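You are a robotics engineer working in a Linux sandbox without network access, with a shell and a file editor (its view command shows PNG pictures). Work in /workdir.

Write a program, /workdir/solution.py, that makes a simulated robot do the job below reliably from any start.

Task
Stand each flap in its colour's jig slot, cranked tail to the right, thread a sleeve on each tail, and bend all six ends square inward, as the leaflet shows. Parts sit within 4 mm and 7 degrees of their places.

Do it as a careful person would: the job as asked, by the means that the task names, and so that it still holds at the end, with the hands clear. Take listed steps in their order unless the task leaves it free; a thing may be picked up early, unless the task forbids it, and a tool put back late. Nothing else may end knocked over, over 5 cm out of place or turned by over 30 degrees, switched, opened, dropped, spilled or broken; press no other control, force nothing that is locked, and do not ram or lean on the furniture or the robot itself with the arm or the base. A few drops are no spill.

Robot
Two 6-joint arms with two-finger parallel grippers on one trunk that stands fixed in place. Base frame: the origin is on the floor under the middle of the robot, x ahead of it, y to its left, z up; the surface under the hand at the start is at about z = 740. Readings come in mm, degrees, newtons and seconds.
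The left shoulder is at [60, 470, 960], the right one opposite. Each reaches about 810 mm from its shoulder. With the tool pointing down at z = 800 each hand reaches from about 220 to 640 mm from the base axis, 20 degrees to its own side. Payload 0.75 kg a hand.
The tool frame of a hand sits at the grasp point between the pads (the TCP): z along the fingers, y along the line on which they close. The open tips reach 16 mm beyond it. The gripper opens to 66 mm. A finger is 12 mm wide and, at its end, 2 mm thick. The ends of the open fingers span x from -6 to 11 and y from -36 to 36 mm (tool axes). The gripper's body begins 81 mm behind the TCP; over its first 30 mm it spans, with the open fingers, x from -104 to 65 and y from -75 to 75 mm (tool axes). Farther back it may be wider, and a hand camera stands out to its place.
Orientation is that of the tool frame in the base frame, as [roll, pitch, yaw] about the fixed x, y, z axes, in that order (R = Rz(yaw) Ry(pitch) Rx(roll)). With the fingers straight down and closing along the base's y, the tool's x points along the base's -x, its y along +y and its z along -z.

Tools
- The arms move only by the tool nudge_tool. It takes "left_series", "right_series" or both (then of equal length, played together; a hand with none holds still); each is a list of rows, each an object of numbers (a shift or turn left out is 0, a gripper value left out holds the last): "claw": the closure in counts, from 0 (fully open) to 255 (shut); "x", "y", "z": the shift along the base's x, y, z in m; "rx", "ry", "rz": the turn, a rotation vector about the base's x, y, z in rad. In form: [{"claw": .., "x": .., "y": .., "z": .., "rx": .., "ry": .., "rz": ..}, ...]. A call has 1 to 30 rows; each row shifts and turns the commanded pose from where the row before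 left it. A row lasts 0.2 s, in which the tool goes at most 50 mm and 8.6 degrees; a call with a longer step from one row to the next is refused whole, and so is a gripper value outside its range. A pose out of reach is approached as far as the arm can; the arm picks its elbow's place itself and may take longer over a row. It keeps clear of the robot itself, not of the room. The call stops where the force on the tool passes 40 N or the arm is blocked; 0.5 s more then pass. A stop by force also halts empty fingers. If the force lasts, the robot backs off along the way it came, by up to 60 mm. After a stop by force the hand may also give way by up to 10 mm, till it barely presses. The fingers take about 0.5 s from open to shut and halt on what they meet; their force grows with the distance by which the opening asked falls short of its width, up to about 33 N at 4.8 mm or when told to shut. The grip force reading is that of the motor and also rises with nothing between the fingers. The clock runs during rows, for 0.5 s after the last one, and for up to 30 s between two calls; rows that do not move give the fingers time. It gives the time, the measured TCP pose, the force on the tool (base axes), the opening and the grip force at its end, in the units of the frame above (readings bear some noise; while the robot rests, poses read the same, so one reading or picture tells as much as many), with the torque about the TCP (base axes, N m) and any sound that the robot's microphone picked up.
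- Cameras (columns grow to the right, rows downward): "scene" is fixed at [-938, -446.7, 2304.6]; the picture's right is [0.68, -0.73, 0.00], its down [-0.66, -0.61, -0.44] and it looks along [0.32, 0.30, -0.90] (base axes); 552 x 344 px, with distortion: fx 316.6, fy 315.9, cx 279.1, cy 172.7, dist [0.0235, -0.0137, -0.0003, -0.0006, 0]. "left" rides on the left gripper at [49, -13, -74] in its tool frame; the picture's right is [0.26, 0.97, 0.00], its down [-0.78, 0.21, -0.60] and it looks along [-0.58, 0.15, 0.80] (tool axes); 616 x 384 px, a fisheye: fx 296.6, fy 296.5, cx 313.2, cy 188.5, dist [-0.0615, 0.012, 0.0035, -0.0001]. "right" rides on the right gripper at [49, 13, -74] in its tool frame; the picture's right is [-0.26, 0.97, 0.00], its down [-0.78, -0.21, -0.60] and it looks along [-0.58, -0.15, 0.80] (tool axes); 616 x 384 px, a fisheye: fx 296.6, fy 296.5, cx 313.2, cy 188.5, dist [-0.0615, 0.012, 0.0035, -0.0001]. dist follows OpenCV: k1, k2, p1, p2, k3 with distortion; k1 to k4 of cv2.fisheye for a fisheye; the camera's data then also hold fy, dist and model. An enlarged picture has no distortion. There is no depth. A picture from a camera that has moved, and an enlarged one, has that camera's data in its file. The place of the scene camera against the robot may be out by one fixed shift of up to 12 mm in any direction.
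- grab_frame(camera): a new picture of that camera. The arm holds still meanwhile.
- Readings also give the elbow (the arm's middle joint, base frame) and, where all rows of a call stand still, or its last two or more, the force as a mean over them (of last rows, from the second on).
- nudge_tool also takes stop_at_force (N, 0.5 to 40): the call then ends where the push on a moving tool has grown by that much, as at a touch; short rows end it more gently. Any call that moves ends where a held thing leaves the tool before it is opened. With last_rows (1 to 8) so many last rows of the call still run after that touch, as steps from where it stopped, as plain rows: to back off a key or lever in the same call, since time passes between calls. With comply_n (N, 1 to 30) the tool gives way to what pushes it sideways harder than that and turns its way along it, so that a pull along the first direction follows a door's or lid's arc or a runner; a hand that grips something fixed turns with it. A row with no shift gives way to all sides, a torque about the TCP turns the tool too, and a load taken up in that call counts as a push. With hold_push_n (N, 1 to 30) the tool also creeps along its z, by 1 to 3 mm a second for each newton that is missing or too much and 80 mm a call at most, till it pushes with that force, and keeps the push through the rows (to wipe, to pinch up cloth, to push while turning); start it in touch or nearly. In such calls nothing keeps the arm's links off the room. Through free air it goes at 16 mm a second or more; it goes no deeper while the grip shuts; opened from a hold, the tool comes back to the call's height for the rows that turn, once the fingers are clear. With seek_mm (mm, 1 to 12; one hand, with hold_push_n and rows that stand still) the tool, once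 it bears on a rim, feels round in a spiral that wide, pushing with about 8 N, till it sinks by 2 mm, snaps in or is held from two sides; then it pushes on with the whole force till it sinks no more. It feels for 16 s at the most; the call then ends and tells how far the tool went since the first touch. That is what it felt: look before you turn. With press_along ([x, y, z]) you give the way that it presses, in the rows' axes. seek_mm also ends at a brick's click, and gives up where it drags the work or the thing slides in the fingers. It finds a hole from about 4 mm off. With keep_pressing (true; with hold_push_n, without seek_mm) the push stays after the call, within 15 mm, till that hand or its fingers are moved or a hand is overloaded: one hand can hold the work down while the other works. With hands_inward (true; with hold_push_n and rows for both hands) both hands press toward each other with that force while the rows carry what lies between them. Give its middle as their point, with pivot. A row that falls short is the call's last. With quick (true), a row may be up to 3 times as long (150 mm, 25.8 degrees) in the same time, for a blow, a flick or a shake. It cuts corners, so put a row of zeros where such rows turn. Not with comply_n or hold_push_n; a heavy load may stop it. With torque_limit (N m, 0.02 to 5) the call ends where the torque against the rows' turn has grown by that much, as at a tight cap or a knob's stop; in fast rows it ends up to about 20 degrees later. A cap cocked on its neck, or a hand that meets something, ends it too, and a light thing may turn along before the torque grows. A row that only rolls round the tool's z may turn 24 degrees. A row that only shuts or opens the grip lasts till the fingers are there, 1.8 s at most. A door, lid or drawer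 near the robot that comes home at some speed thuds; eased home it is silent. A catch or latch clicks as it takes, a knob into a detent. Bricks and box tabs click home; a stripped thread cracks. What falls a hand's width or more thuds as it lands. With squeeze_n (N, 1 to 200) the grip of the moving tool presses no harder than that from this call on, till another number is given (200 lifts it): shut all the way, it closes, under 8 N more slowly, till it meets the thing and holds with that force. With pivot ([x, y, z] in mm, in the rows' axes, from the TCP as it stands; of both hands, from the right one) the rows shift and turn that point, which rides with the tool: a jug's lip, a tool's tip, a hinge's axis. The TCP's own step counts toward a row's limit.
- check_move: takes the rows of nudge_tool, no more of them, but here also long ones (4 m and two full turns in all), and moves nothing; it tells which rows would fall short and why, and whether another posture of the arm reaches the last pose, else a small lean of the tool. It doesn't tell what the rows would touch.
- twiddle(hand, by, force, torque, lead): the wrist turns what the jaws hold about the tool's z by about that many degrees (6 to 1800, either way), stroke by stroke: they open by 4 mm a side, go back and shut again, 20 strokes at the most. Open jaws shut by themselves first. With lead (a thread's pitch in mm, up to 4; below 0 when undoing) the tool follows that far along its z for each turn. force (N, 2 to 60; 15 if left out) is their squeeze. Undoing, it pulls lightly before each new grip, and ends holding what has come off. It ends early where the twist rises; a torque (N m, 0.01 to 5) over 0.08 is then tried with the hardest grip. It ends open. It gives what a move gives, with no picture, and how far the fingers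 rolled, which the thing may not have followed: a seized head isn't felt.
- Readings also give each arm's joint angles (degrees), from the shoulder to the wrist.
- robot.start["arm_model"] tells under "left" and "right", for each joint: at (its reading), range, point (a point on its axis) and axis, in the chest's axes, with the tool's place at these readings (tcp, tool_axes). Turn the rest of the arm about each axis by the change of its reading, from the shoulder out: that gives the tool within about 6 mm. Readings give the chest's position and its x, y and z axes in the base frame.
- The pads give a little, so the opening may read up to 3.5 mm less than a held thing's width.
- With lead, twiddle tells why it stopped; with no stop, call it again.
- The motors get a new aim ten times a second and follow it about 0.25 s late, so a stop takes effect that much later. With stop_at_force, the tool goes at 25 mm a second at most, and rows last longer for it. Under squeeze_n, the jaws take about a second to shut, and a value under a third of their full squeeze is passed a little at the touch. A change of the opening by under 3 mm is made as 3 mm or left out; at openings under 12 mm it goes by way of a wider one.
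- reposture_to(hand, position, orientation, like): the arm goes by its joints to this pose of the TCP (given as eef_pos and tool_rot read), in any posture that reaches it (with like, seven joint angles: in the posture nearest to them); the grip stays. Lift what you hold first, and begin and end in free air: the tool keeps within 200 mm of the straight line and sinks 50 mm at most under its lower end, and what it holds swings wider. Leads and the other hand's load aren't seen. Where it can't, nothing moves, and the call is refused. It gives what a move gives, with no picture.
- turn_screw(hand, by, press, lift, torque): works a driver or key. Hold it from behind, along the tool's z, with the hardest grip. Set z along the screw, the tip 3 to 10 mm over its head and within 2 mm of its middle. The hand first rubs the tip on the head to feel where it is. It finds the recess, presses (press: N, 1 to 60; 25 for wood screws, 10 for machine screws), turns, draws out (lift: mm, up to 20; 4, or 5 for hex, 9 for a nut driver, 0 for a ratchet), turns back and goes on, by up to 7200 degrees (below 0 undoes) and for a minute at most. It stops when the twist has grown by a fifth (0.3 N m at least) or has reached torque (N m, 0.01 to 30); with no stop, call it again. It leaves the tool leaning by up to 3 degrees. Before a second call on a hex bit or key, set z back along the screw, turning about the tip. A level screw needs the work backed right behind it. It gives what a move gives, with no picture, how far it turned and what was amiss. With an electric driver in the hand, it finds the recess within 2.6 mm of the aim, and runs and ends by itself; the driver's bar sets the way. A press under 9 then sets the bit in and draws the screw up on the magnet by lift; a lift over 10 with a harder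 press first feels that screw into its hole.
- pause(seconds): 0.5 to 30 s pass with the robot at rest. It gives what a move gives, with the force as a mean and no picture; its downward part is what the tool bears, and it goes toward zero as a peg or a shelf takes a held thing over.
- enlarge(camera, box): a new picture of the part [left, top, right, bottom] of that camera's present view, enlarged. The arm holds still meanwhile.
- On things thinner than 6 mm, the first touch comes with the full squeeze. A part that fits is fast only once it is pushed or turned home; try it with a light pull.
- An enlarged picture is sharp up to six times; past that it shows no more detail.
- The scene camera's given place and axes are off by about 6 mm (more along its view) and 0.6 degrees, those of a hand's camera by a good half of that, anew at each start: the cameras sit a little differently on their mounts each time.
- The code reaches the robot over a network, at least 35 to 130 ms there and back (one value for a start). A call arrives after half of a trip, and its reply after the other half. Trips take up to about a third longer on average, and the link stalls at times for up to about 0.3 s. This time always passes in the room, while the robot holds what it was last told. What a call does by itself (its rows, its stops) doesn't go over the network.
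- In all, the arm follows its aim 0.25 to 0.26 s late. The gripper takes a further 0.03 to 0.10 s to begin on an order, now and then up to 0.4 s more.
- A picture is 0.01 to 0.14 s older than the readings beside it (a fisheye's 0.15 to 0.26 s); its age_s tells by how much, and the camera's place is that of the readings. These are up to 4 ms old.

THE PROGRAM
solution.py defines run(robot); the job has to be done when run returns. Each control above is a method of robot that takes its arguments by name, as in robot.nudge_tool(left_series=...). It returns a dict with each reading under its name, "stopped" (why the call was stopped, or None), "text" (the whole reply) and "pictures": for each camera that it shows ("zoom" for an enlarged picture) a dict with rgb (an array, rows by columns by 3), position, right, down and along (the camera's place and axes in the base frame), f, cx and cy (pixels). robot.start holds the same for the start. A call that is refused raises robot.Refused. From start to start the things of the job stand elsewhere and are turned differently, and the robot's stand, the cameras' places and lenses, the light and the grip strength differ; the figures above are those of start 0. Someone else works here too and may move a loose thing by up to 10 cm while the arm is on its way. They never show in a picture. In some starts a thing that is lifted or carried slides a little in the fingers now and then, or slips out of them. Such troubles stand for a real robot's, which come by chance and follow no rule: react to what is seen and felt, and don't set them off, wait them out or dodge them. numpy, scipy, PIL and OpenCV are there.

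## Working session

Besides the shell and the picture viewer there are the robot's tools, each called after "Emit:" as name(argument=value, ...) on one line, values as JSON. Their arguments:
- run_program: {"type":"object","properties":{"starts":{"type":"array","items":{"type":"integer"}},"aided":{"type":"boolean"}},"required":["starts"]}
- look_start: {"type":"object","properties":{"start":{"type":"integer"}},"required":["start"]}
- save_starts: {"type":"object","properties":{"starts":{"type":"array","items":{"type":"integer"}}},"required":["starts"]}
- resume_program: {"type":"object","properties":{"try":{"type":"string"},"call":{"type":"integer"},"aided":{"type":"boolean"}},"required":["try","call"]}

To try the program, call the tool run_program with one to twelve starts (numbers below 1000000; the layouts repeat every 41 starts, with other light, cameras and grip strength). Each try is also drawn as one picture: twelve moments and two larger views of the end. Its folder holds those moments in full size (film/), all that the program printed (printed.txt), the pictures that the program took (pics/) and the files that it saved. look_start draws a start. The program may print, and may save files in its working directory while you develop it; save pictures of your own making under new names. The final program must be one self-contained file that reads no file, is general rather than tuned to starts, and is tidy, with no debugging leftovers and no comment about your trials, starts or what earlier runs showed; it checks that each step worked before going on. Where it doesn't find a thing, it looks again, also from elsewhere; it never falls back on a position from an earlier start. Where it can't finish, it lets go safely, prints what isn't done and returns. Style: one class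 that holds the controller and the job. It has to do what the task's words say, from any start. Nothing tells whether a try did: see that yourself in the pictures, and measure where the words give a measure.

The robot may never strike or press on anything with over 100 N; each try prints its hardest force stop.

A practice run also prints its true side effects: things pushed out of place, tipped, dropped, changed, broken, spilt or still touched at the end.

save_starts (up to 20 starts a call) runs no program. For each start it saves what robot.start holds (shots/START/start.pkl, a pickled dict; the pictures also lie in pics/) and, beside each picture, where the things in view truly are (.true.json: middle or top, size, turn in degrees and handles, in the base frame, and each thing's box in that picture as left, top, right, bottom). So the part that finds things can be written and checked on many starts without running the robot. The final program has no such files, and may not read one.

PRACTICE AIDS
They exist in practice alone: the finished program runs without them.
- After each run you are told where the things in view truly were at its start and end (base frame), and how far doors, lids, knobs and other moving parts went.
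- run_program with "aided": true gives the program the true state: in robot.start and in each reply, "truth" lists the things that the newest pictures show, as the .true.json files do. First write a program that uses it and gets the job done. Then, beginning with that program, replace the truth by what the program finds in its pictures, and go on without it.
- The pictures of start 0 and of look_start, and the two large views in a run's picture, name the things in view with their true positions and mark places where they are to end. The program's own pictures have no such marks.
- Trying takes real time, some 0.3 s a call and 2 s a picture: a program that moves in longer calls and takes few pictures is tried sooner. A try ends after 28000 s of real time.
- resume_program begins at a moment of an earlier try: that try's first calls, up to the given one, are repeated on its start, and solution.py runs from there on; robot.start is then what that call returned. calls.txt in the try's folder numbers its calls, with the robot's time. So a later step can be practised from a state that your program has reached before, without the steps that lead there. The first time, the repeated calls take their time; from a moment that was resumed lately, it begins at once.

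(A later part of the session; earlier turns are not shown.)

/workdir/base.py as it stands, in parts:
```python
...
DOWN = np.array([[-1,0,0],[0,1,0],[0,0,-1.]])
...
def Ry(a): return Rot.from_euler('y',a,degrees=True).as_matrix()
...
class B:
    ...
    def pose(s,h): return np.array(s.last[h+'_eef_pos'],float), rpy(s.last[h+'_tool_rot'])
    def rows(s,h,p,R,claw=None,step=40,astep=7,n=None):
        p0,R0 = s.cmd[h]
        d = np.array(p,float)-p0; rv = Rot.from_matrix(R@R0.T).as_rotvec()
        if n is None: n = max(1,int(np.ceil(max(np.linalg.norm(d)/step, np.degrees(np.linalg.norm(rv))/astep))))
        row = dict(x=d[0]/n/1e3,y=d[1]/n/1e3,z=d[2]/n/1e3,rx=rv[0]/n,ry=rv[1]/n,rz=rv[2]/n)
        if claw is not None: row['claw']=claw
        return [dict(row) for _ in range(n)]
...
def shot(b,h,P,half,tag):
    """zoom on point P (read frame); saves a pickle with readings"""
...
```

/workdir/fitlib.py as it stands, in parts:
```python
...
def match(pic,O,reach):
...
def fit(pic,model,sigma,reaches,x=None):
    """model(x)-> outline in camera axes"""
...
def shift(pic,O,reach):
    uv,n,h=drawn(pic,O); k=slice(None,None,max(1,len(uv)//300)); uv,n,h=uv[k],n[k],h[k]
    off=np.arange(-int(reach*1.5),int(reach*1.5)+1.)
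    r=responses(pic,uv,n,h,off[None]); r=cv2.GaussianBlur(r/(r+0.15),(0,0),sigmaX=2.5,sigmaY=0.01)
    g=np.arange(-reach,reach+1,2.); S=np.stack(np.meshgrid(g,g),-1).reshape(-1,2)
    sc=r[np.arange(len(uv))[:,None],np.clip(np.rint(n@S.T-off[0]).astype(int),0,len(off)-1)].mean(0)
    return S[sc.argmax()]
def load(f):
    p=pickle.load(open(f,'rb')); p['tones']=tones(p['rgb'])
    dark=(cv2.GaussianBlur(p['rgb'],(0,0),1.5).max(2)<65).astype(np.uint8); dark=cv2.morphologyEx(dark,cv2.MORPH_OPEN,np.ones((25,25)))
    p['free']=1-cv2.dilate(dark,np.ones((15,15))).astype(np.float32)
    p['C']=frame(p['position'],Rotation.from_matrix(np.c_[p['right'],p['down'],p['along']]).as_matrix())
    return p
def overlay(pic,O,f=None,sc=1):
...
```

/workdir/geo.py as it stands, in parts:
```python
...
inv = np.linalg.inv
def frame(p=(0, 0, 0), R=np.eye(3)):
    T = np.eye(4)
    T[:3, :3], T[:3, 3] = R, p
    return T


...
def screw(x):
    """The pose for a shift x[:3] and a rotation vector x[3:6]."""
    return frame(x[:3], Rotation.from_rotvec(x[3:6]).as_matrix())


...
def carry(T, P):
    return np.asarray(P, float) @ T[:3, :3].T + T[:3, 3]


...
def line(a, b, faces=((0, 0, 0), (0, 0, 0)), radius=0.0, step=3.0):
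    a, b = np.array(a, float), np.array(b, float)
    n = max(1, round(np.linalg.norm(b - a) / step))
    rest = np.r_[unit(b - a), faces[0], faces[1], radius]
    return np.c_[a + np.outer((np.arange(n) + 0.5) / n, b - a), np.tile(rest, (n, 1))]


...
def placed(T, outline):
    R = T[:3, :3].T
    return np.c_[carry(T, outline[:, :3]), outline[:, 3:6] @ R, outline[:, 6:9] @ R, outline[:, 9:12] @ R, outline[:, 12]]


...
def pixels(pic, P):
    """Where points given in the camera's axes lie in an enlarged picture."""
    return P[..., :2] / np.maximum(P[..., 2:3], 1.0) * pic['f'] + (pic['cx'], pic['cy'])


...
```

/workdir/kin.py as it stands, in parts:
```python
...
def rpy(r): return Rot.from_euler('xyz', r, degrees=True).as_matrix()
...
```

```bash
cd /workdir; cat fit2.py; cat fit4.py; cat mont.py; cat sheet.py; cat solution.py; ls runs; ls start0/pics; cat shots/0/pics/*scene.true.json | head -c 5000
```

```text
from fitlib import *
import glob,time
np.set_printoptions(precision=2,suppress=True,linewidth=200)
B,O=furniture(); out={}
for run,J0 in(('runs/008_start0',(460,-240,0)),('runs/008_start4',(460,-290,0))):
  ims=[]
  for f in sorted(glob.glob(run+'/0*.pkl')):
    p=load(f); C0=inv(frame(J0))@p['C']; t=time.time()
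    Ov=O[visible(p,C0,O,B)]; Oc=placed(inv(C0),Ov)
    s=shift(p,Oc,60)
    m=pixels(p,Oc[:,:3]).mean(0); a=unit(np.r_[(m-(p['cx'],p['cy']))/p['f'],1]); b=unit(np.r_[(m+s-(p['cx'],p['cy']))/p['f'],1])
    x=np.r_[0,0,0,np.cross(b,a)]
    sig=[4,4,4,.05,.05,.05]
    x,H,q,rms=fit(p,lambda x:placed(inv(C0@screw(x)),Ov),sig,[24,16,12,8],x)
    Ov=O[visible(p,C0@screw(x),O,B)]
    x,H,q,rms=fit(p,lambda x:placed(inv(C0@screw(x)),Ov),sig,[8,5,3,3],x)
    print(f[-12:],s,x[:3],np.degrees(x[3:]),'q %.2f rms %.2f'%(q,rms),len(Ov),'sd',np.sqrt(np.diag(inv(H)))*[1,1,1,57,57,57],'%.2fs'%(time.time()-t))
    out[f]=(C0@screw(x),H,q); ims.append(cv2.resize(overlay(p,placed(inv(C0@screw(x)),Ov)),None,fx=.5,fy=.5,interpolation=cv2.INTER_AREA))
  ims.append(ims[0]*0); cv2.imwrite('v.png',np.vstack([np.hstack(ims[i:i+6]) for i in range(0,24,6)]))
pickle.dump(out,open('poses.pkl','wb')); print(p['keys'])
from fitlib import *
from kin import *
from scipy.optimize import least_squares
import sys
np.set_printoptions(precision=2,suppress=True,linewidth=200)
poses=pickle.load(open('poses2.pkl','rb'))
def torques(k,q):
    p,R,Jm,A,P=k.fk(q,True)
    cs=[(1,.8,(P[1]+P[2])/2),(2,.35,(P[2]+P[3])/2),(3,.35,(P[3]+P[4])/2),(4,.1,(P[4]+P[5])/2),(5,.75,P[5]+R@[-10,0,-10])]
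    return np.array([sum(m*9.81e-3*A[j]@np.cross(c-P[j],[0,0,-1]) for i,m,c in cs if i>=j) for j in range(6)])
if __name__=='__main__':
 for s,J0 in((0,(460,-240,0)),(4,(460,-290,0))):
    st=pickle.load(open(f'shots/{s}/start.pkl','rb')); k=Kin(st,'right'); D=[]
    for f in poses:
        if f'start{s}' not in f: continue
        p=load(f); r=p['read']; T=frame(r['right_eef_pos'],rpy(r['right_tool_rot'])); q=k.ik(T[:3,3],T[:3,:3],np.radians(np.array(r['right_joint angles'])[J]))
        D.append((f,q,inv(T)@p['C'],poses[f][0],poses[f][1],torques(k,q)))
    M=D[0][2]; print('mount',np.mean([d[2][:3,3] for d in D],0),np.std([d[2][:3,3] for d in D],0))
    for name,sig in (('all',np.r_[[2*DEG]*6,[1*DEG]*6,[3]*3,[.4*DEG]*3,100,100,1.,.2*DEG,.2*DEG,5*DEG]),):
        def err(x,d):
            a,R=k.fk(d[1]+x[:6]+x[6:12]*d[5]); return unscrew(inv(d[3])@inv(frame(J0)@screw(x[18:24]))@frame(a,R)@d[2]@screw(x[12:18]))
        Ls=[np.linalg.cholesky(inv(inv(d[4])+np.diag(np.r_[[.4]*3,[.1*DEG]*3]**2))).T for d in D]
        sol=least_squares(lambda y:np.r_[y,np.concatenate([L@err(y*sig,d) for d,L in zip(D,Ls)])],np.zeros(24),loss='soft_l1',f_scale=2)
        x=sol.x*sig; print(name,'dq',x[:6]/DEG,'sag',x[6:12]/DEG,'mount',x[12:15],x[15:18]/DEG,'jig',x[18:21],x[21:]/DEG)
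        for d in D:
            e=err(x,d); tip=unscrew(inv(inv(d[2]))@screw(e)@inv(d[2]))
            print(d[0][-12:],e[:3],e[3:]/DEG,'at 200',e[:3]+np.cross(e[3:],[0,-60,200]),'q',d[1]/DEG,d[5][1:5])
import sys,cv2,numpy as np
# usage: mont.py out cols scale files...
out=sys.argv[1]; cols=int(sys.argv[2]); sc=float(sys.argv[3]); fs=sys.argv[4:]
ims=[]
for f in fs:
    im=cv2.imread(f)
    if 'scene' not in f and 'film' not in f and 'dbg' not in f: im=im[::-1,::-1].copy()
    im=cv2.resize(im,None,fx=sc,fy=sc,interpolation=cv2.INTER_CUBIC if sc>=1 else cv2.INTER_AREA)
    cv2.putText(im,f.split('/')[-1][:-4],(3,12),0,0.45,(0,255,255),1)
    ims.append(im)
H=max(i.shape[0] for i in ims); W=max(i.shape[1] for i in ims)
rows=(len(ims)+cols-1)//cols
M=np.zeros((H*rows,W*cols,3),np.uint8)
for k,i in enumerate(ims): M[k//cols*H:k//cols*H+i.shape[0],k%cols*W:k%cols*W+i.shape[1]]=i
cv2.imwrite(out,M)
import sys,pickle,cv2,numpy as np
out=sys.argv[1]; cols=int(sys.argv[2]); sc=float(sys.argv[3]); ims=[]
for f in sys.argv[4:]:
    d=pickle.load(open(f,'rb')); im=d['rgb'][::-1,::-1,::-1].copy()
    im=cv2.resize(im,None,fx=sc,fy=sc,interpolation=cv2.INTER_CUBIC if sc>=1 else cv2.INTER_AREA)
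    cv2.putText(im,f.split('/')[-1][:-4],(3,12),0,0.45,(0,255,255),1); ims.append(im)
H=max(i.shape[0] for i in ims); W=max(i.shape[1] for i in ims)
M=np.zeros((H*((len(ims)+cols-1)//cols),W*cols,3),np.uint8)
for k,i in enumerate(ims): M[k//cols*H:k//cols*H+i.shape[0],k%cols*W:k%cols*W+i.shape[1]]=i
cv2.imwrite(out,M)
import sys; sys.path.insert(0,'/workdir')
from base import *
from kin import *
def run(robot):
    b=B(robot); h='right'; k=Kin(robot.start,h)
    p=np.array([450,-290,950.]); R0=Rz(10)@Ry(-45)@DOWN
    r=robot.reposture_to(hand=h,position=list(p),orientation=list(Rot.from_matrix(R0).as_euler('xyz',degrees=True)))
    b.cmd[h]=(p,R0); b.last=r
    q0=k.ik(p,R0,k.at); print(np.degrees(q0), r['right_joint angles'])
    log=[]; rng=np.random.default_rng(0)
    def seq(qs,tag):
        rows=[]
        for q in qs:
            a,R=k.fk(q); rows+=b.rows(h,a,R,n=1); b.cmd[h]=(a,R)
        r=robot.nudge_tool(right_series=rows)
        log.append((tag,np.array(qs),r['right_eef_pos'],r['right_tool_rot'],r['right_joint angles'],r['right_wrist_force'],r['right_torque']))
    D=np.radians
    for i in range(16):
        q=q0+D(rng.uniform(-.3,.3,6)); o=D(np.array([2,-2.5,2.5,2,2,2]))
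        seq([q+o,q+o,q+o/2,q],'all'); seq([q],'all_wait')
    seq([q0],'x')
    for i in range(20):
        q=q0.copy(); q[3:5]+=D(rng.uniform(-.7,.7,2)); o=D(np.array([0,0,0,1.2,1.2,0]))
        seq([q+o,q+o,q],'wrist'); seq([q],'wrist_wait')
    for i in range(20):
        q=q0.copy(); q[3:5]+=D(rng.uniform(-.7,.7,2)); o=D(np.array([0,0,0,1.2,1.2,0]))
        seq([q+o,q+o,q+o*.75,q+o*.5,q+o*.25,q],'wslow')
    for i in range(16):
        q=q0+D(rng.uniform(-.3,.3,6)); o=D(np.array([1.2,-1.5,1.5,1,1,1]))
        seq([q+o*a for a in (1,-.9,.8,-.7,.62,-.55,.48,-.42,.36,-.3,.25,-.2,.1,0)],'dither')
    pickle.dump(log,open('log.pkl','wb'))
002_start1
004_start0
005_start0
006_start0
007_start0
008_start0
008_start4
009_start0
009_start4
000_left.json
000_left.png
000_right.json
000_right.png
000_scene.json
000_scene.png
{"time_s": 0.0, "things": [{"name": "green leaf flap", "centre": [435.0, 88.0, 820.0], "size": [93.0, 2.0, 125.0], "yaw": 0.0, "tilt": 3, "foot_top_z": [758.0, 883.0], "box": [360, 65, 373, 86]}, {"name": "barrel sleeve", "centre": [430.0, -510.0, 775.0], "size": [9.0, 9.0, 15.0], "yaw": -90.0, "tilt": 0, "foot_top_z": [768.0, 783.0]}, {"name": "white leaf flap", "centre": [435.0, 23.0, 820.0], "size": [93.0, 2.0, 125.0], "yaw": 0.0, "tilt": 3, "foot_top_z": [758.0, 883.0], "box": [369, 70, 382, 91]}, {"name": "barrel sleeve", "centre": [430.0, -570.0, 775.0], "size": [9.0, 9.0, 15.0], "yaw": -90.0, "tilt": 0, "foot_top_z": [768.0, 783.0]}, {"name": "black leaf flap", "centre": [435.0, 153.0, 820.0], "size": [93.0, 2.0, 125.0], "yaw": 0.0, "tilt": 3, "foot_top_z": [758.0, 883.0], "box": [352, 59, 365, 79]}, {"name": "barrel sleeve", "centre": [430.0, -630.0, 775.0], "size": [9.0, 9.0, 15.0], "yaw": -90.0, "tilt": 0, "foot_top_z": [768.0, 783.0]}, {"name": "black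 flap leg end", "centre": [390.0, 155.0, 880.0], "moves": "turns", "axis": [0.0, 1.0, -0.05], "pivot": [390.0, 155.0, 864.0], "now": -0.0, "shut_open": [-110.0, 110.0]}, {"name": "green flap leg end", "centre": [390.0, 90.0, 880.0], "moves": "turns", "axis": [0.0, 1.0, -0.05], "pivot": [390.0, 90.0, 864.0], "now": -0.0, "shut_open": [-110.0, 110.0]}, {"name": "white flap leg end", "centre": [390.0, 25.0, 880.0], "moves": "turns", "axis": [0.0, 1.0, -0.05], "pivot": [390.0, 25.0, 864.0], "now": 0.0, "shut_open": [-110.0, 110.0]}, {"name": "flap jig", "centre": [460.0, -240.0, 781.0], "size": [390.0, 90.0, 46.0], "yaw": -90.0, "tilt": 0, "foot_top_z": [758.0, 804.0], "box": [380, 86, 436, 129]}, {"name": "flap work board", "centre": [430.0, -240.0, 760.0], "size": [880.0, 320.0, 40.0], "yaw": -90.0, "tilt": 0, "foot_top_z": [740.0, 780.0], "box": [334, 60, 490, 176]}]}
```

View /workdir/start0/pics/000_scene.png

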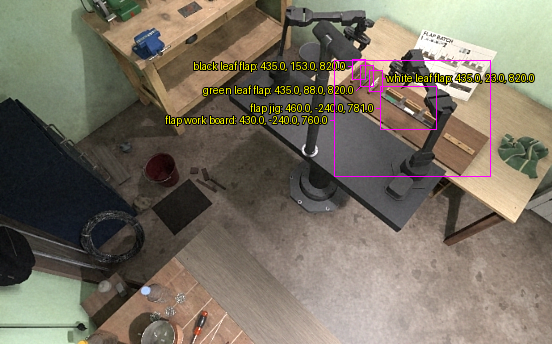

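```bash
cd /workdir; ls runs/008_start0 runs/007_start0 runs/006_start0 runs/005_start0 runs/004_start0 runs/004_start0/pics runs/005_start0/pics runs/006_start0/pics pics; python sheet.py v.png 6 0.45 runs/008_start0/0*.pkl
```

```text
pics:

runs/004_start0:
calls.txt
film
film.png
pics
printed.txt
solution.py

runs/004_start0/pics:
000_left.json
000_left.png
000_right.json
000_right.png
000_scene.json
000_scene.png
002_right.json
002_right.png
003_zoom.json
003_zoom.png
005_right.json
005_right.png
007_right.json
007_right.png
010_right.json
010_right.png
012_right.json
012_right.png
015_right.json
015_right.png

runs/005_start0:
calls.txt
film
film.png
pics
printed.txt
solution.py

runs/005_start0/pics:
000_left.json
000_left.png
000_right.json
000_right.png
000_scene.json
000_scene.png
002_right.json
002_right.png
003_zoom.json
003_zoom.png
004_zoom.json
004_zoom.png
005_zoom.json
005_zoom.png
006_zoom.json
006_zoom.png
007_zoom.json
007_zoom.png
008_zoom.json
008_zoom.png
010_right.json
010_right.png
011_zoom.json
011_zoom.png
013_zoom.json
013_zoom.png
014_zoom.json
014_zoom.png
015_zoom.json
015_zoom.png
020_right.json
020_right.png
021_zoom.json
021_zoom.png
023_right.json
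023_right.png
024_zoom.json
024_zoom.png

runs/006_start0:
calls.txt
film
film.png
log.pkl
pics
printed.txt
solution.py

runs/006_start0/pics:
000_left.json
000_left.png
000_right.json
000_right.png
000_scene.json
000_scene.png
003_left.json
003_left.png
004_zoom.json
004_zoom.png
008_zoom.json
008_zoom.png
009_right.json
009_right.png
010_zoom.json
010_zoom.png
011_zoom.json
011_zoom.png
013_zoom.json
013_zoom.png
017_zoom.json
017_zoom.png

runs/007_start0:
calls.txt
film
film.png
log.pkl
pics
printed.txt
printed_end.txt
solution.py

runs/008_start0:
000_jig.pkl
001_jig.pkl
002_jig.pkl
003_jig.pkl
004_jig.pkl
005_jig.pkl
006_jig.pkl
007_jig.pkl
008_jig.pkl
009_jig.pkl
010_jig.pkl
011_jig.pkl
012_strip.pkl
013_strip.pkl
014_strip.pkl
015_rack.pkl
016_rack.pkl
017_rack.pkl
018_rack.pkl
019_rack.pkl
020_rack.pkl
021_rack.pkl
022_rack.pkl
calls.txt
film
film.png
pics
printed.txt
solution.py
```

View /workdir/v.png

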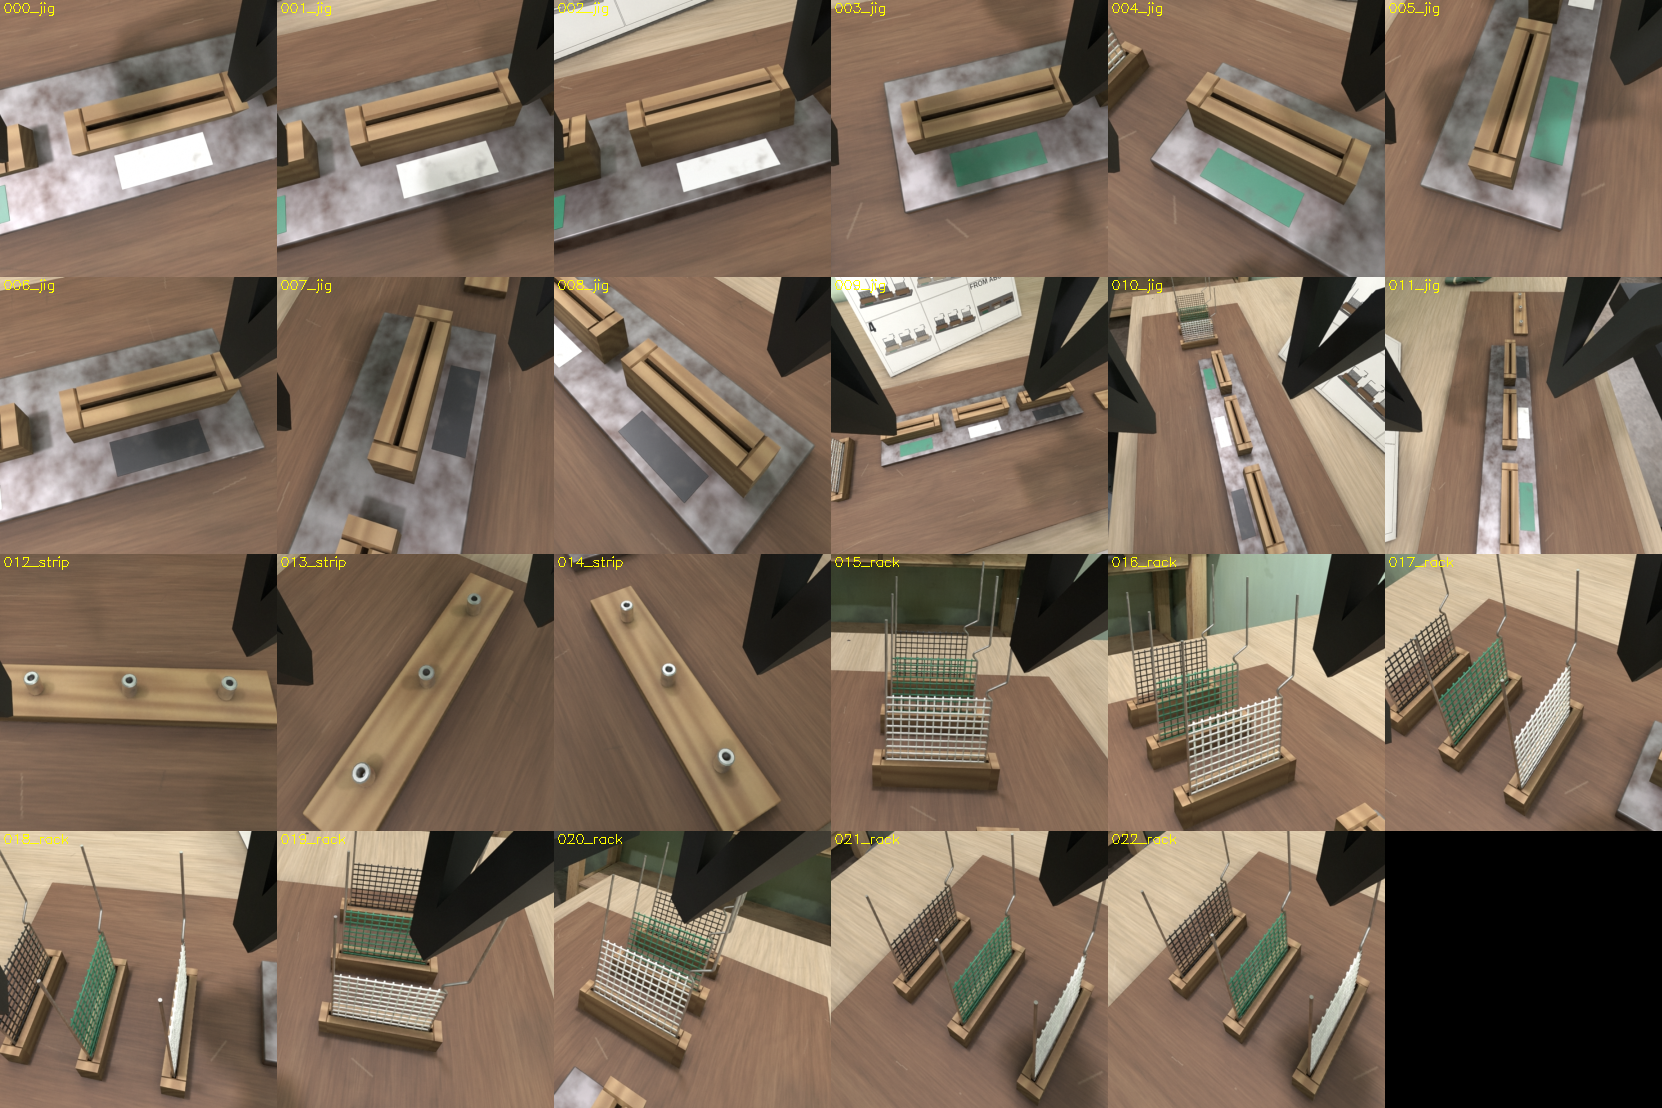

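```bash
cd /workdir; python mont.py v.png 3 0.8 runs/005_start0/pics/00[3-8]_zoom.png; cat runs/009_start4/printed.txt | head -20; python - <<'E'
import pickle
s=pickle.load(open('shots/0/start.pkl','rb'))
print(s.keys()); print(s['arm_model']['right']); print({k:v for k,v in s['pictures']['right'].items() if k!='rgb'})
E
```

```text
[ 31.77357707  -2.09585906 126.78826952 -51.4869954   19.56665321
  65.56475198] [32.0, -0.9, 0.0, 127.0, -51.5, 19.6, 66.0]
dict_keys(['stopped', 'text', 't', 'left_eef_pos', 'left_tool_rot', 'left_wrist_force', 'left_torque', 'left_gripper_width', 'left_finger_force', 'left_joint angles', 'left_elbow', 'right_eef_pos', 'right_tool_rot', 'right_wrist_force', 'right_torque', 'right_gripper_width', 'right_finger_force', 'right_joint angles', 'right_elbow', 'chest position', 'chest axes', 'pictures', 'arm_model'])
{'at': [51.36, 13.72, 0.0, 79.65, -0.07, 87.86, 51.18], 'range': [[-175.0, 175.0], [-104.0, 70.0], [0.0, 0.0], [2.0, 178.0], [-175.0, 175.0], [-105.0, 126.0], [-175.0, 175.0]], 'point': [[60.0, -470.0, -48.1], [60.0, -470.0, 0.0], [60.0, -470.0, 0.0], [140.6, -369.2, 277.3], [265.2, -213.3, 265.6], [327.6, -135.3, 259.7], [326.3, -137.2, 155.0]], 'axis': [[0.0, 0.0, 1.0], [-0.781, 0.6245, 0.0], [0.0, 0.0, 0.0], [-0.781, 0.6245, 0.0], [0.6234, 0.7797, -0.0588], [-0.7811, 0.6244, -0.0012], [-0.0125, -0.0175, -0.9998]], 'slides': [False, False, False, False, False, False, False], 'tcp': [325.2, -138.8, 60.0], 'tool_axes': [[-0.9999, -0.0022, 0.0117], [-0.0024, 0.9998, -0.0174], [-0.0117, -0.0175, -0.9998]]}
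{'position': array([ 277.7, -125.7, 1095. ]), 'right': array([ 0.254 ,  0.967 , -0.0189]), 'down': array([ 0.7827, -0.194 ,  0.5914]), 'along': array([ 0.5682, -0.165 , -0.8062]), 'f': 296.6, 'cx': 313.2, 'cy': 188.5, 'fy': 296.5, 'dist': array([-0.0615,  0.012 ,  0.0035, -0.0001]), 'model': 'fisheye', 'age_s': 0.178}
```

View /workdir/v.png

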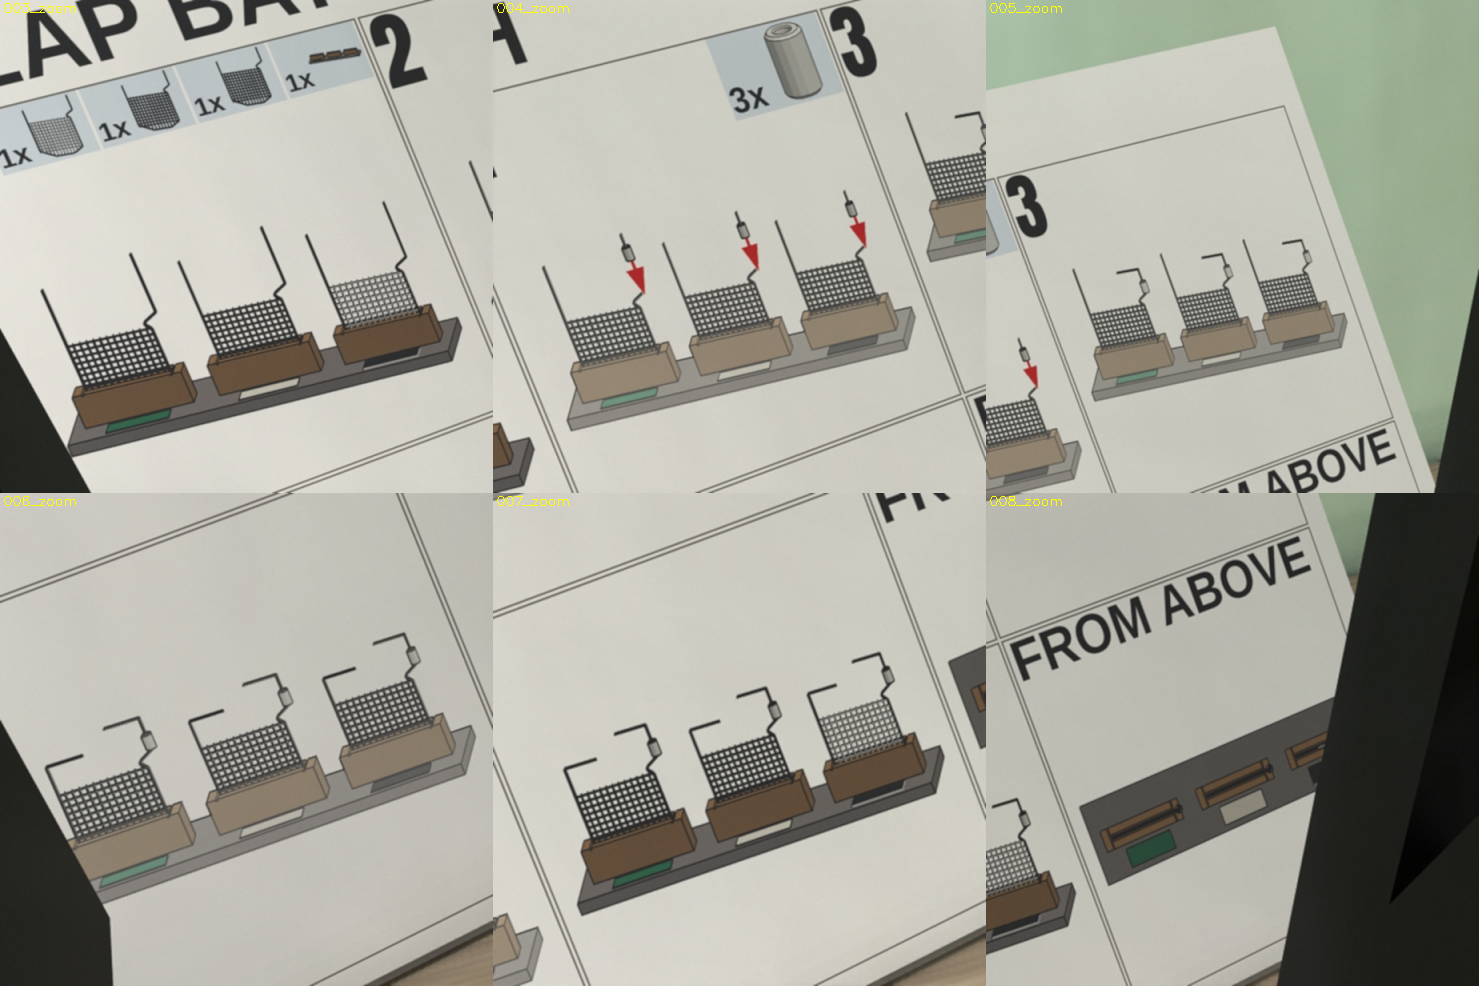

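```bash
cd /workdir; cat > solution.py <<'E'
import sys; sys.path.insert(0,'/workdir')
from base import *
from kin import *
def run(robot):
    b=B(robot)
    for h,y in(('right',-250),('left',250)):
        p=np.array([450,y,1000.]); R0=Ry(-30)@DOWN
        r=robot.reposture_to(hand=h,position=list(p),orientation=list(Rot.from_matrix(R0).as_euler('xyz',degrees=True)))
        b.cmd[h]=(p,R0); b.last=r
        for c in (0,60,120,160,190,220,255):
            b.last=robot.nudge_tool(**{h+'_series':[{'claw':c}]*5})
            print(h,c,b.last[h+'_gripper_width'],b.last[h+'_finger_force'])
            p,R=b.pose(h)
            shot(b,h,p+R@[0,0,8],170 if c<150 else 90,f'{h}{c}')
        shot(b,h,p+R@[0,0,8],45,f'{h}z')
E
```

```text
(no output)
```

Emit:
run_program(starts=[0,3])

```text
start 0: the program ran to its end; ended at 28 s after 32 calls; force stops 0; side effects: none; picture: runs/010_start0/film.png
truly, at the start (base frame, mm): green leaf flap middle [435.0, 88.0, 820.0], turned 0.0 degrees; barrel sleeve middle [430.0, -510.0, 775.0], turned -90.0 degrees; white leaf flap middle [435.0, 23.0, 820.0], turned 0.0 degrees; barrel sleeve middle [430.0, -570.0, 775.0], turned -90.0 degrees; black leaf flap middle [435.0, 153.0, 820.0], turned 0.0 degrees; barrel sleeve middle [430.0, -630.0, 775.0], turned -90.0 degrees; black flap leg end middle [390.0, 155.0, 880.0], turned to -0.0 degrees (shut -110.0, open 110.0); green flap leg end middle [390.0, 90.0, 880.0], turned to -0.0 degrees (shut -110.0, open 110.0); white flap leg end middle [390.0, 25.0, 880.0], turned to 0.0 degrees (shut -110.0, open 110.0); flap jig middle [460.0, -240.0, 781.0], turned -90.0 degrees; flap work board middle [430.0, -240.0, 760.0], turned -90.0 degrees
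truly, at the end (base frame, mm): green leaf flap middle [435.0, 88.0, 820.0], turned 0.0 degrees; barrel sleeve middle [430.0, -510.0, 775.0], turned -90.0 degrees; white leaf flap middle [435.0, 23.0, 820.0], turned 0.0 degrees; barrel sleeve middle [430.0, -570.0, 775.0], turned -90.0 degrees; black leaf flap middle [435.0, 153.0, 820.0], turned 0.0 degrees; barrel sleeve middle [430.0, -630.0, 775.0], turned -90.0 degrees; flap jig middle [460.0, -240.0, 781.0], turned -90.0 degrees; white flap tail end middle [480.0, 26.0, 898.0], turned to -0.0 degrees (shut -110.0, open 110.0); flap work board middle [430.0, -240.0, 760.0], turned -90.0 degrees; flap batch leaflet middle [785.0, -228.0, 873.0], turned -73.0 degrees
truly, parts that move: black flap leg end turns from -110 (shut) to 110 (open) degrees: -0 at the start, -0 to -0 on the way, -0 at the end; green flap leg end turns from -110 (shut) to 110 (open) degrees: -0 at the start, -0 to -0 on the way, -0 at the end; white flap leg end turns from -110 (shut) to 110 (open) degrees: 0 at the start, 0 to 0 on the way, 0 at the end; black flap tail end turns from -110 (shut) to 110 (open) degrees: 0 at the start, 0 to 0 on the way, 0 at the end; white flap tail end turns from -110 (shut) to 110 (open) degrees: -0 at the start, -0 to -0 on the way, -0 at the end
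right 0 66.0 0.0
right 60 50.2 0.0
right 120 35.0 0.0
right 160 25.1 0.0
right 190 17.2 0.0
right 220 9.9 0.0
right 255 0.0 25.8
left 0 66.0 0.0
left 60 50.2 0.1
left 120 35.0 0.1
left 160 25.1 0.0
left 190 17.2 0.0
left 220 9.9 0.0
left 255 0.0 25.3

start 3: the program ran to its end; ended at 29 s after 32 calls; force stops 0; side effects: none; picture: runs/010_start3/film.png
truly, at the start (base frame, mm): green leaf flap middle [435.0, 88.0, 820.0], turned 0.0 degrees; white leaf flap middle [435.0, 23.0, 820.0], turned 0.0 degrees; barrel sleeve middle [430.0, -570.0, 775.0], turned -90.0 degrees; black leaf flap middle [435.0, 153.0, 820.0], turned 0.0 degrees; barrel sleeve middle [430.0, -630.0, 775.0], turned -90.0 degrees; black flap leg end middle [390.0, 155.0, 880.0], turned to -0.0 degrees (shut -110.0, open 110.0); green flap leg end middle [390.0, 90.0, 880.0], turned to -0.0 degrees (shut -110.0, open 110.0); white flap leg end middle [390.0, 25.0, 880.0], turned to 0.0 degrees (shut -110.0, open 110.0); black flap tail end middle [480.0, 156.0, 898.0], turned to 0.0 degrees (shut -110.0, open 110.0); green flap tail end middle [480.0, 91.0, 898.0], turned to 0.0 degrees (shut -110.0, open 110.0); flap jig middle [460.0, -240.0, 781.0], turned -90.0 degrees; flap work board middle [430.0, -240.0, 760.0], turned -90.0 degrees
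truly, at the end (base frame, mm): green leaf flap middle [435.0, 88.0, 820.0], turned 0.0 degrees; barrel sleeve middle [430.0, -510.0, 775.0], turned -90.0 degrees; white leaf flap middle [435.0, 23.0, 820.0], turned 0.0 degrees; barrel sleeve middle [430.0, -570.0, 775.0], turned -90.0 degrees; black leaf flap middle [435.0, 153.0, 820.0], turned 0.0 degrees; barrel sleeve middle [430.0, -630.0, 775.0], turned -90.0 degrees; black flap tail end middle [480.0, 156.0, 898.0], turned to 0.0 degrees (shut -110.0, open 110.0); black flap leg end middle [390.0, 155.0, 880.0], turned to -0.0 degrees (shut -110.0, open 110.0); green flap tail end middle [480.0, 91.0, 898.0], turned to 0.0 degrees (shut -110.0, open 110.0); green flap leg end middle [390.0, 90.0, 880.0], turned to -0.0 degrees (shut -110.0, open 110.0); flap jig middle [460.0, -240.0, 781.0], turned -90.0 degrees; flap work board middle [430.0, -240.0, 760.0], turned -90.0 degrees; white flap tail end middle [480.0, 26.0, 898.0], turned to -0.0 degrees (shut -110.0, open 110.0); white flap leg end middle [390.0, 25.0, 880.0], turned to 0.0 degrees (shut -110.0, open 110.0); flap batch leaflet middle [740.0, -294.0, 873.0], turned -90.0 degrees
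truly, parts that move: black flap leg end turns from -110 (shut) to 110 (open) degrees: -0 at the start, -0 to -0 on the way, -0 at the end; green flap leg end turns from -110 (shut) to 110 (open) degrees: -0 at the start, -0 to -0 on the way, -0 at the end; white flap leg end turns from -110 (shut) to 110 (open) degrees: 0 at the start, 0 to 0 on the way, 0 at the end; black flap tail end turns from -110 (shut) to 110 (open) degrees: 0 at the start, 0 to 0 on the way, 0 at the end; green flap tail end turns from -110 (shut) to 110 (open) degrees: 0 at the start, 0 to 0 on the way, 0 at the end; white flap tail end turns from -110 (shut) to 110 (open) degrees: -0 at the start, -0 to -0 on the way, -0 at the end
right 0 66.0 0.0
right 60 50.0 0.1
right 120 35.0 0.0
right 160 25.0 0.1
right 190 17.1 0.2
right 220 10.0 0.1
right 255 0.0 23.2
left 0 66.0 0.0
left 60 50.0 0.1
left 120 35.0 0.1
left 160 25.0 0.1
left 190 17.1 0.1
left 220 10.0 0.0
left 255 0.0 23.8
```

```bash
cd /workdir; cat > sheetg.py <<'E'
import sys,pickle,cv2,numpy as np
out=sys.argv[1]; cols=int(sys.argv[2]); sc=float(sys.argv[3]); ims=[]
for f in sys.argv[4:]:
    d=pickle.load(open(f,'rb')); im=d['rgb'][::-1,::-1,::-1].copy()
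    im=(255*(im/255.)**0.55).astype(np.uint8)
    im=cv2.resize(im,None,fx=sc,fy=sc,interpolation=cv2.INTER_CUBIC if sc>=1 else cv2.INTER_AREA)
    cv2.putText(im,f.split('/')[-1][:-4],(3,12),0,0.45,(0,255,255),1); ims.append(im)
H=max(i.shape[0] for i in ims); W=max(i.shape[1] for i in ims)
M=np.zeros((H*((len(ims)+cols-1)//cols),W*cols,3),np.uint8)
for k,i in enumerate(ims): M[k//cols*H:k//cols*H+i.shape[0],k%cols*W:k%cols*W+i.shape[1]]=i
cv2.imwrite(out,M)
E
python sheetg.py v.png 4 0.7 runs/010_start0/0*.pkl
```

```text
(no output)
```

View /workdir/v.png

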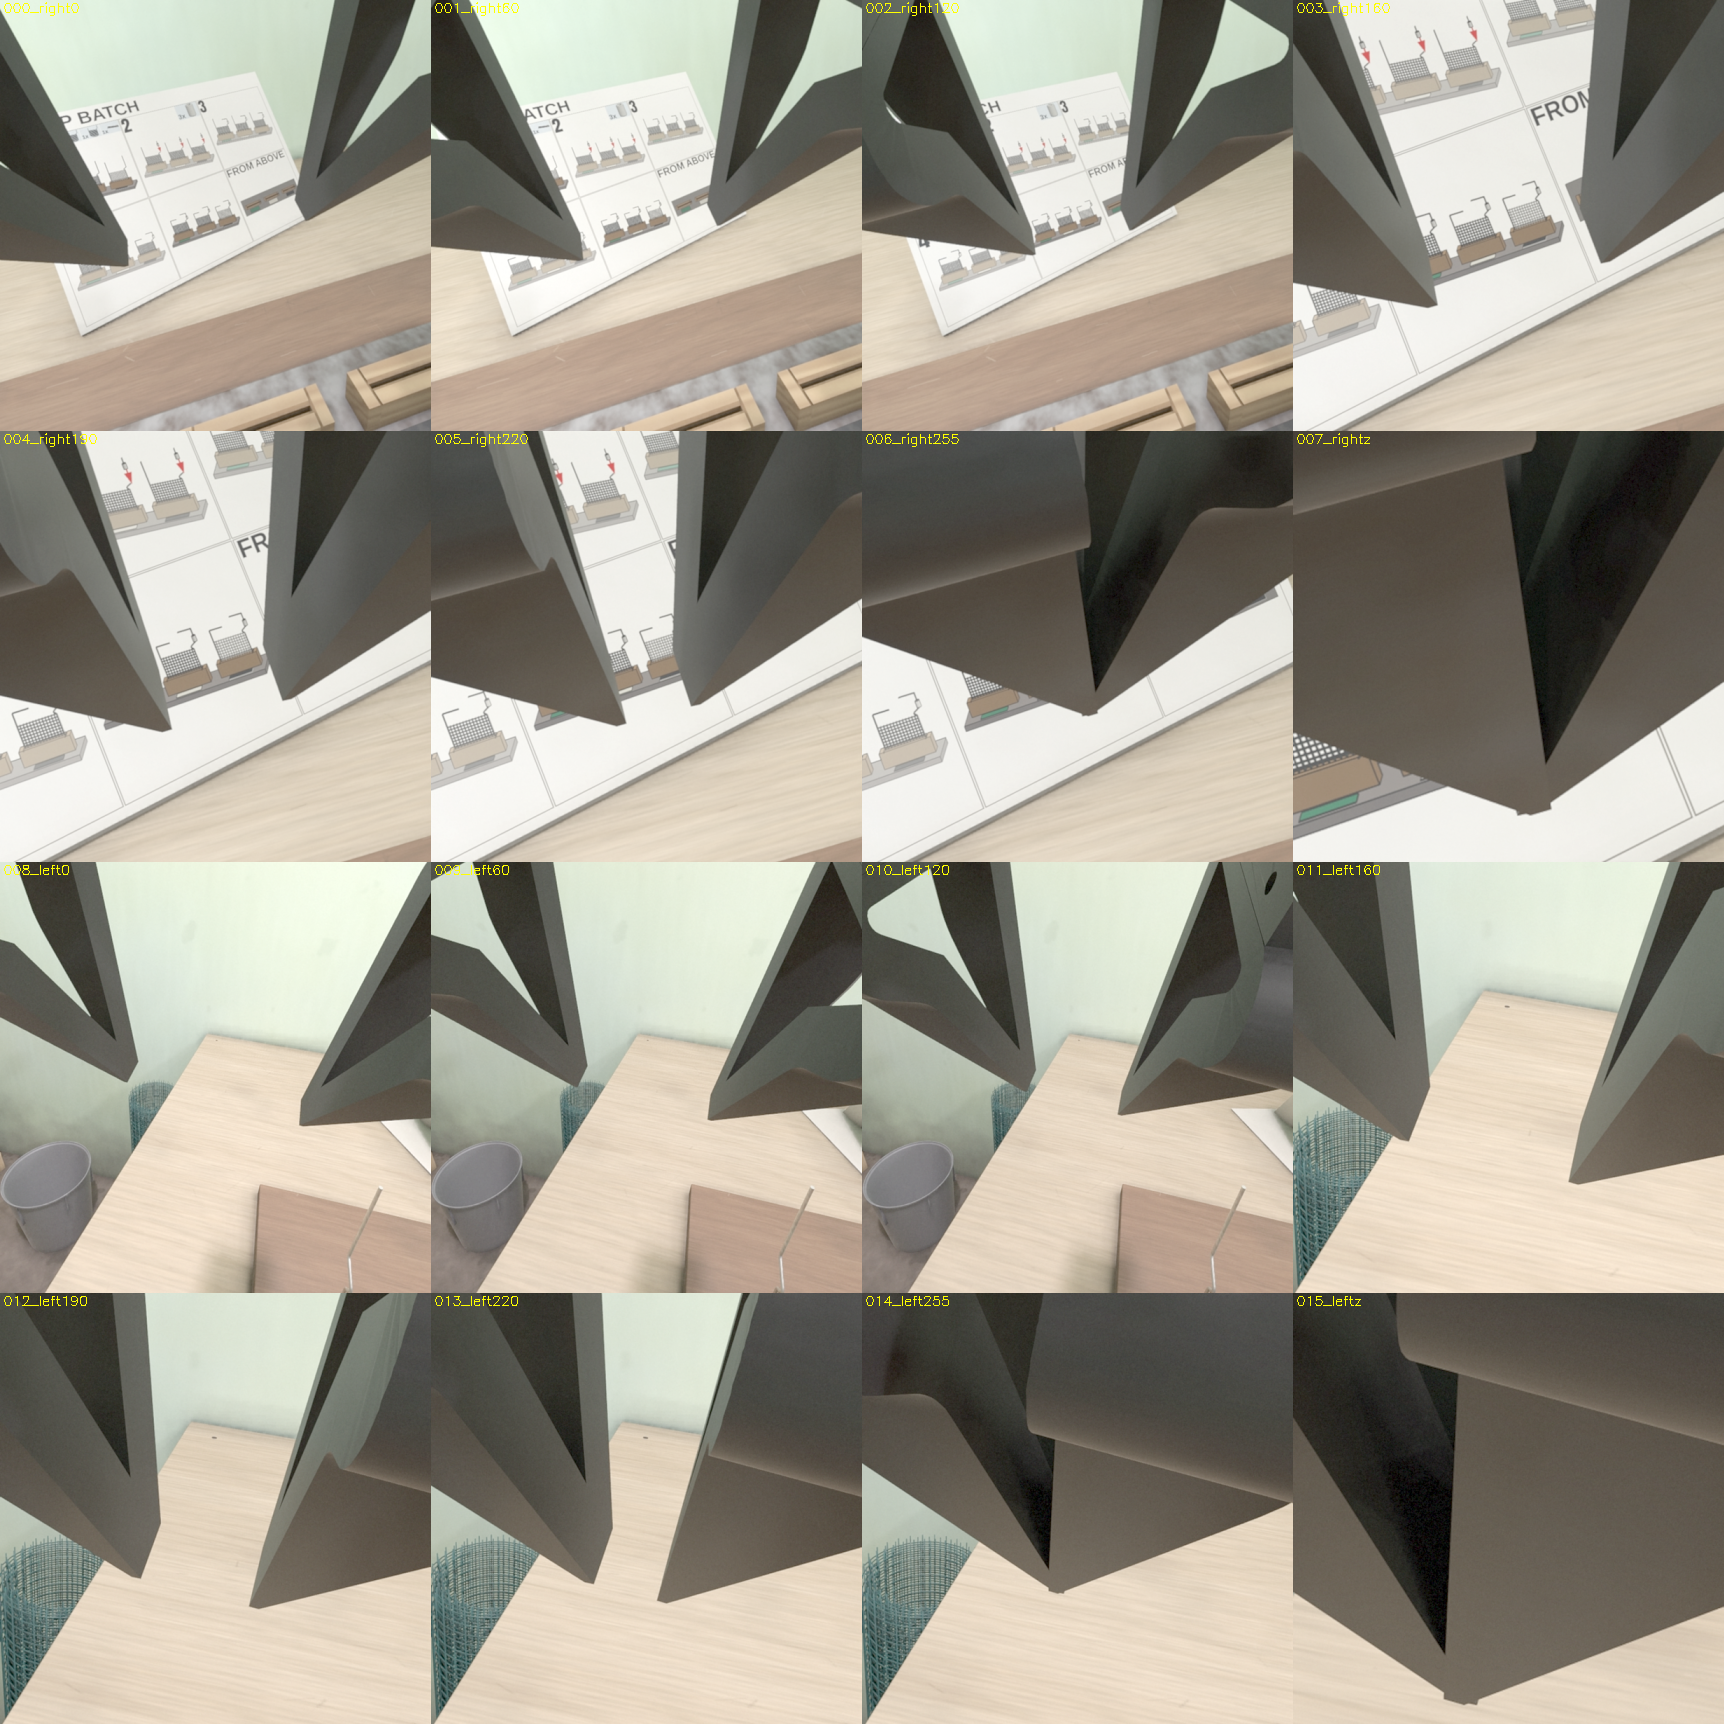

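```bash
cd /workdir; cat > fing.py <<'E'
from fitlib import *
from kin import rpy
import glob
from scipy.optimize import least_squares
np.set_printoptions(precision=3,suppress=True,linewidth=200)
def fingers(w,g):
    s1,s2,s3,wd,th,dw=g; rows=[]; L=30
    for s in(1,-1):
        y=s*(w/2+dw); xa=-6+wd
        for a,b,n in (((-6,y,16),(-6-s2*L,y,16-L),20),((xa,y+s*th,16),(xa+s1*L,y+s*(th+s3*L),16-L),20),((-6,y,16),(xa,y,16),10),((xa,y,16),(xa,y+s*th,16),2)):
            rows.append(line(a,b,step=np.linalg.norm(np.subtract(a,b))/n))
    return np.vstack(rows)
g=np.array([.34,0,.3,12,2,0.])
sets=[]
for run in sorted(glob.glob('runs/010_*')):
  for h in('right','left'):
    ps=[]
    for c in(0,60,120,160,190):
        p=load(glob.glob(f'{run}/*_{h}{c}.pkl')[0]); r=p['read']; p['M']=inv(frame(r[h+'_eef_pos'],rpy(r[h+'_tool_rot'])))@p['C']; p['w']=r[h+'_gripper_width']; ps.append(p)
    M=ps[0]['M']; print(run,h,[p['M'][:3,3].round(1) for p in ps])
    p=ps[0]; O=fingers(p['w'],g); s=shift(p,placed(inv(M),O),50); x=np.r_[-s*100/p['f'],0,0,0,0]
    sig=np.array([4,4,4,.006,.006,.006])
    for p in ps[:3]:
        x,H,q,rms=fit(p,lambda x:placed(inv(M@screw(x)),fingers(p['w'],g)),sig,[20,12,8],x)
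    print(s,x,q,rms); sets.append((ps,M,x))
X=np.array([s[2] for s in sets])
for reach in(16,12,8,5,3,3):
    D=[]
    for i,(ps,M,_) in enumerate(sets):
        for p in ps: D.append((i,p,M)+match(p,placed(inv(M@screw(X[i])),fingers(p['w'],g)),reach))
    def res(y):
        g=y[:6]; X=y[6:].reshape(-1,6)
        return np.concatenate([np.sqrt(w)*((pixels(p,carry(inv(M@screw(X[i])),fingers(p['w'],g)[:,:3]))-a)*n).sum(1)/1.5 for i,p,M,a,n,w in D]+[(X/sig).ravel()])
    y=least_squares(res,np.r_[g,X.ravel()],loss='cauchy',f_scale=max(reach/8,.5),x_scale='jac').x; g=y[:6]; X=y[6:].reshape(-1,6)
    print(reach,g,np.median(np.abs(res(y)))*1.5)
print(X*[1,1,1,57,57,57])
for (ps,M,_),x in zip(sets,X): print((M@screw(x))[:3,3], M[:3,3])
cv2.imwrite('v.png',np.vstack([np.hstack([overlay(p,placed(inv(M@screw(x)),fingers(p['w'],g))) for p in (ps[0],ps[2],ps[4])]) for (ps,M,_),x in list(zip(sets,X))[1:3]]))
E
python fing.py
```

```text
runs/010_start0 right [array([ 48.1,  12. , -74.2]), array([ 48. ,  11.9, -74.4]), array([ 48.1,  11.8, -74.4]), array([ 47.9,  11.8, -74.5]), array([ 48. ,  11.9, -74.5])]
[  6. -12.] [-0.391  0.88   6.46  -0.001  0.001  0.001] 0.3862962 1.0372452987330187
runs/010_start0 left [array([ 49.9, -14. , -73.9]), array([ 49.9, -14.2, -73.8]), array([ 50. , -14.2, -73.9]), array([ 49.9, -14.3, -74. ]), array([ 50.1, -14.4, -73.9])]
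[  2. -18.] [-1.09   2.696  4.271 -0.002 -0.001 -0.001] 0.31172764 1.1363469284006065
runs/010_start3 right [array([ 47.6,  12.2, -74.3]), array([ 47.6,  12.1, -74.3]), array([ 47.7,  12.2, -74.2]), array([ 47.8,  12.2, -74.2]), array([ 47.8,  12.2, -74.3])]
[-6.  0.] [ 1.631  0.058  0.135 -0.002  0.001 -0.   ] 0.4602535 1.0177807438869366
runs/010_start3 left [array([ 49. , -14.1, -73.7]), array([ 49.2, -14. , -73.9]), array([ 49.1, -14.2, -73.9]), array([ 49.2, -14.1, -73.7]), array([ 49. , -14.2, -73.5])]
[-2.  2.] [-0.655 -2.029  4.671 -0.001 -0.001 -0.001] 0.38865808 1.090883839015067
16 [ 0.232  0.077  0.39  11.03   0.593  0.667] 0.629047763313163
12 [ 0.248  0.08   0.334 10.508  0.977  0.551] 0.553847567736574
8 [ 0.234  0.091  0.369 10.344  1.087  0.372] 0.40683325983712276
5 [ 0.221  0.099  0.395 10.232  1.203  0.236] 0.3264628634836151
3 [ 0.214  0.103  0.41  10.17   1.276  0.159] 0.2655656500590251
3 [ 0.21   0.105  0.416 10.094  1.366  0.077] 0.26636210415731293
[[ 0.426  3.835  5.45  -0.078  0.216  0.149]
 [-0.701  6.109  4.131  0.153 -0.868 -0.19 ]
 [ 1.276  2.811  0.557 -0.076  0.72  -0.293]
 [-1.117  0.694  5.772  0.037 -0.298  0.059]]
[ 41.878  10.749 -72.158] [ 48.103  11.965 -74.248]
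[ 42.55  -12.764 -74.272] [ 49.852 -13.963 -73.933]
[ 44.765  12.773 -75.514] [ 47.594  12.203 -74.285]
[ 44.896 -14.166 -69.487] [ 49.041 -14.109 -73.713]
```

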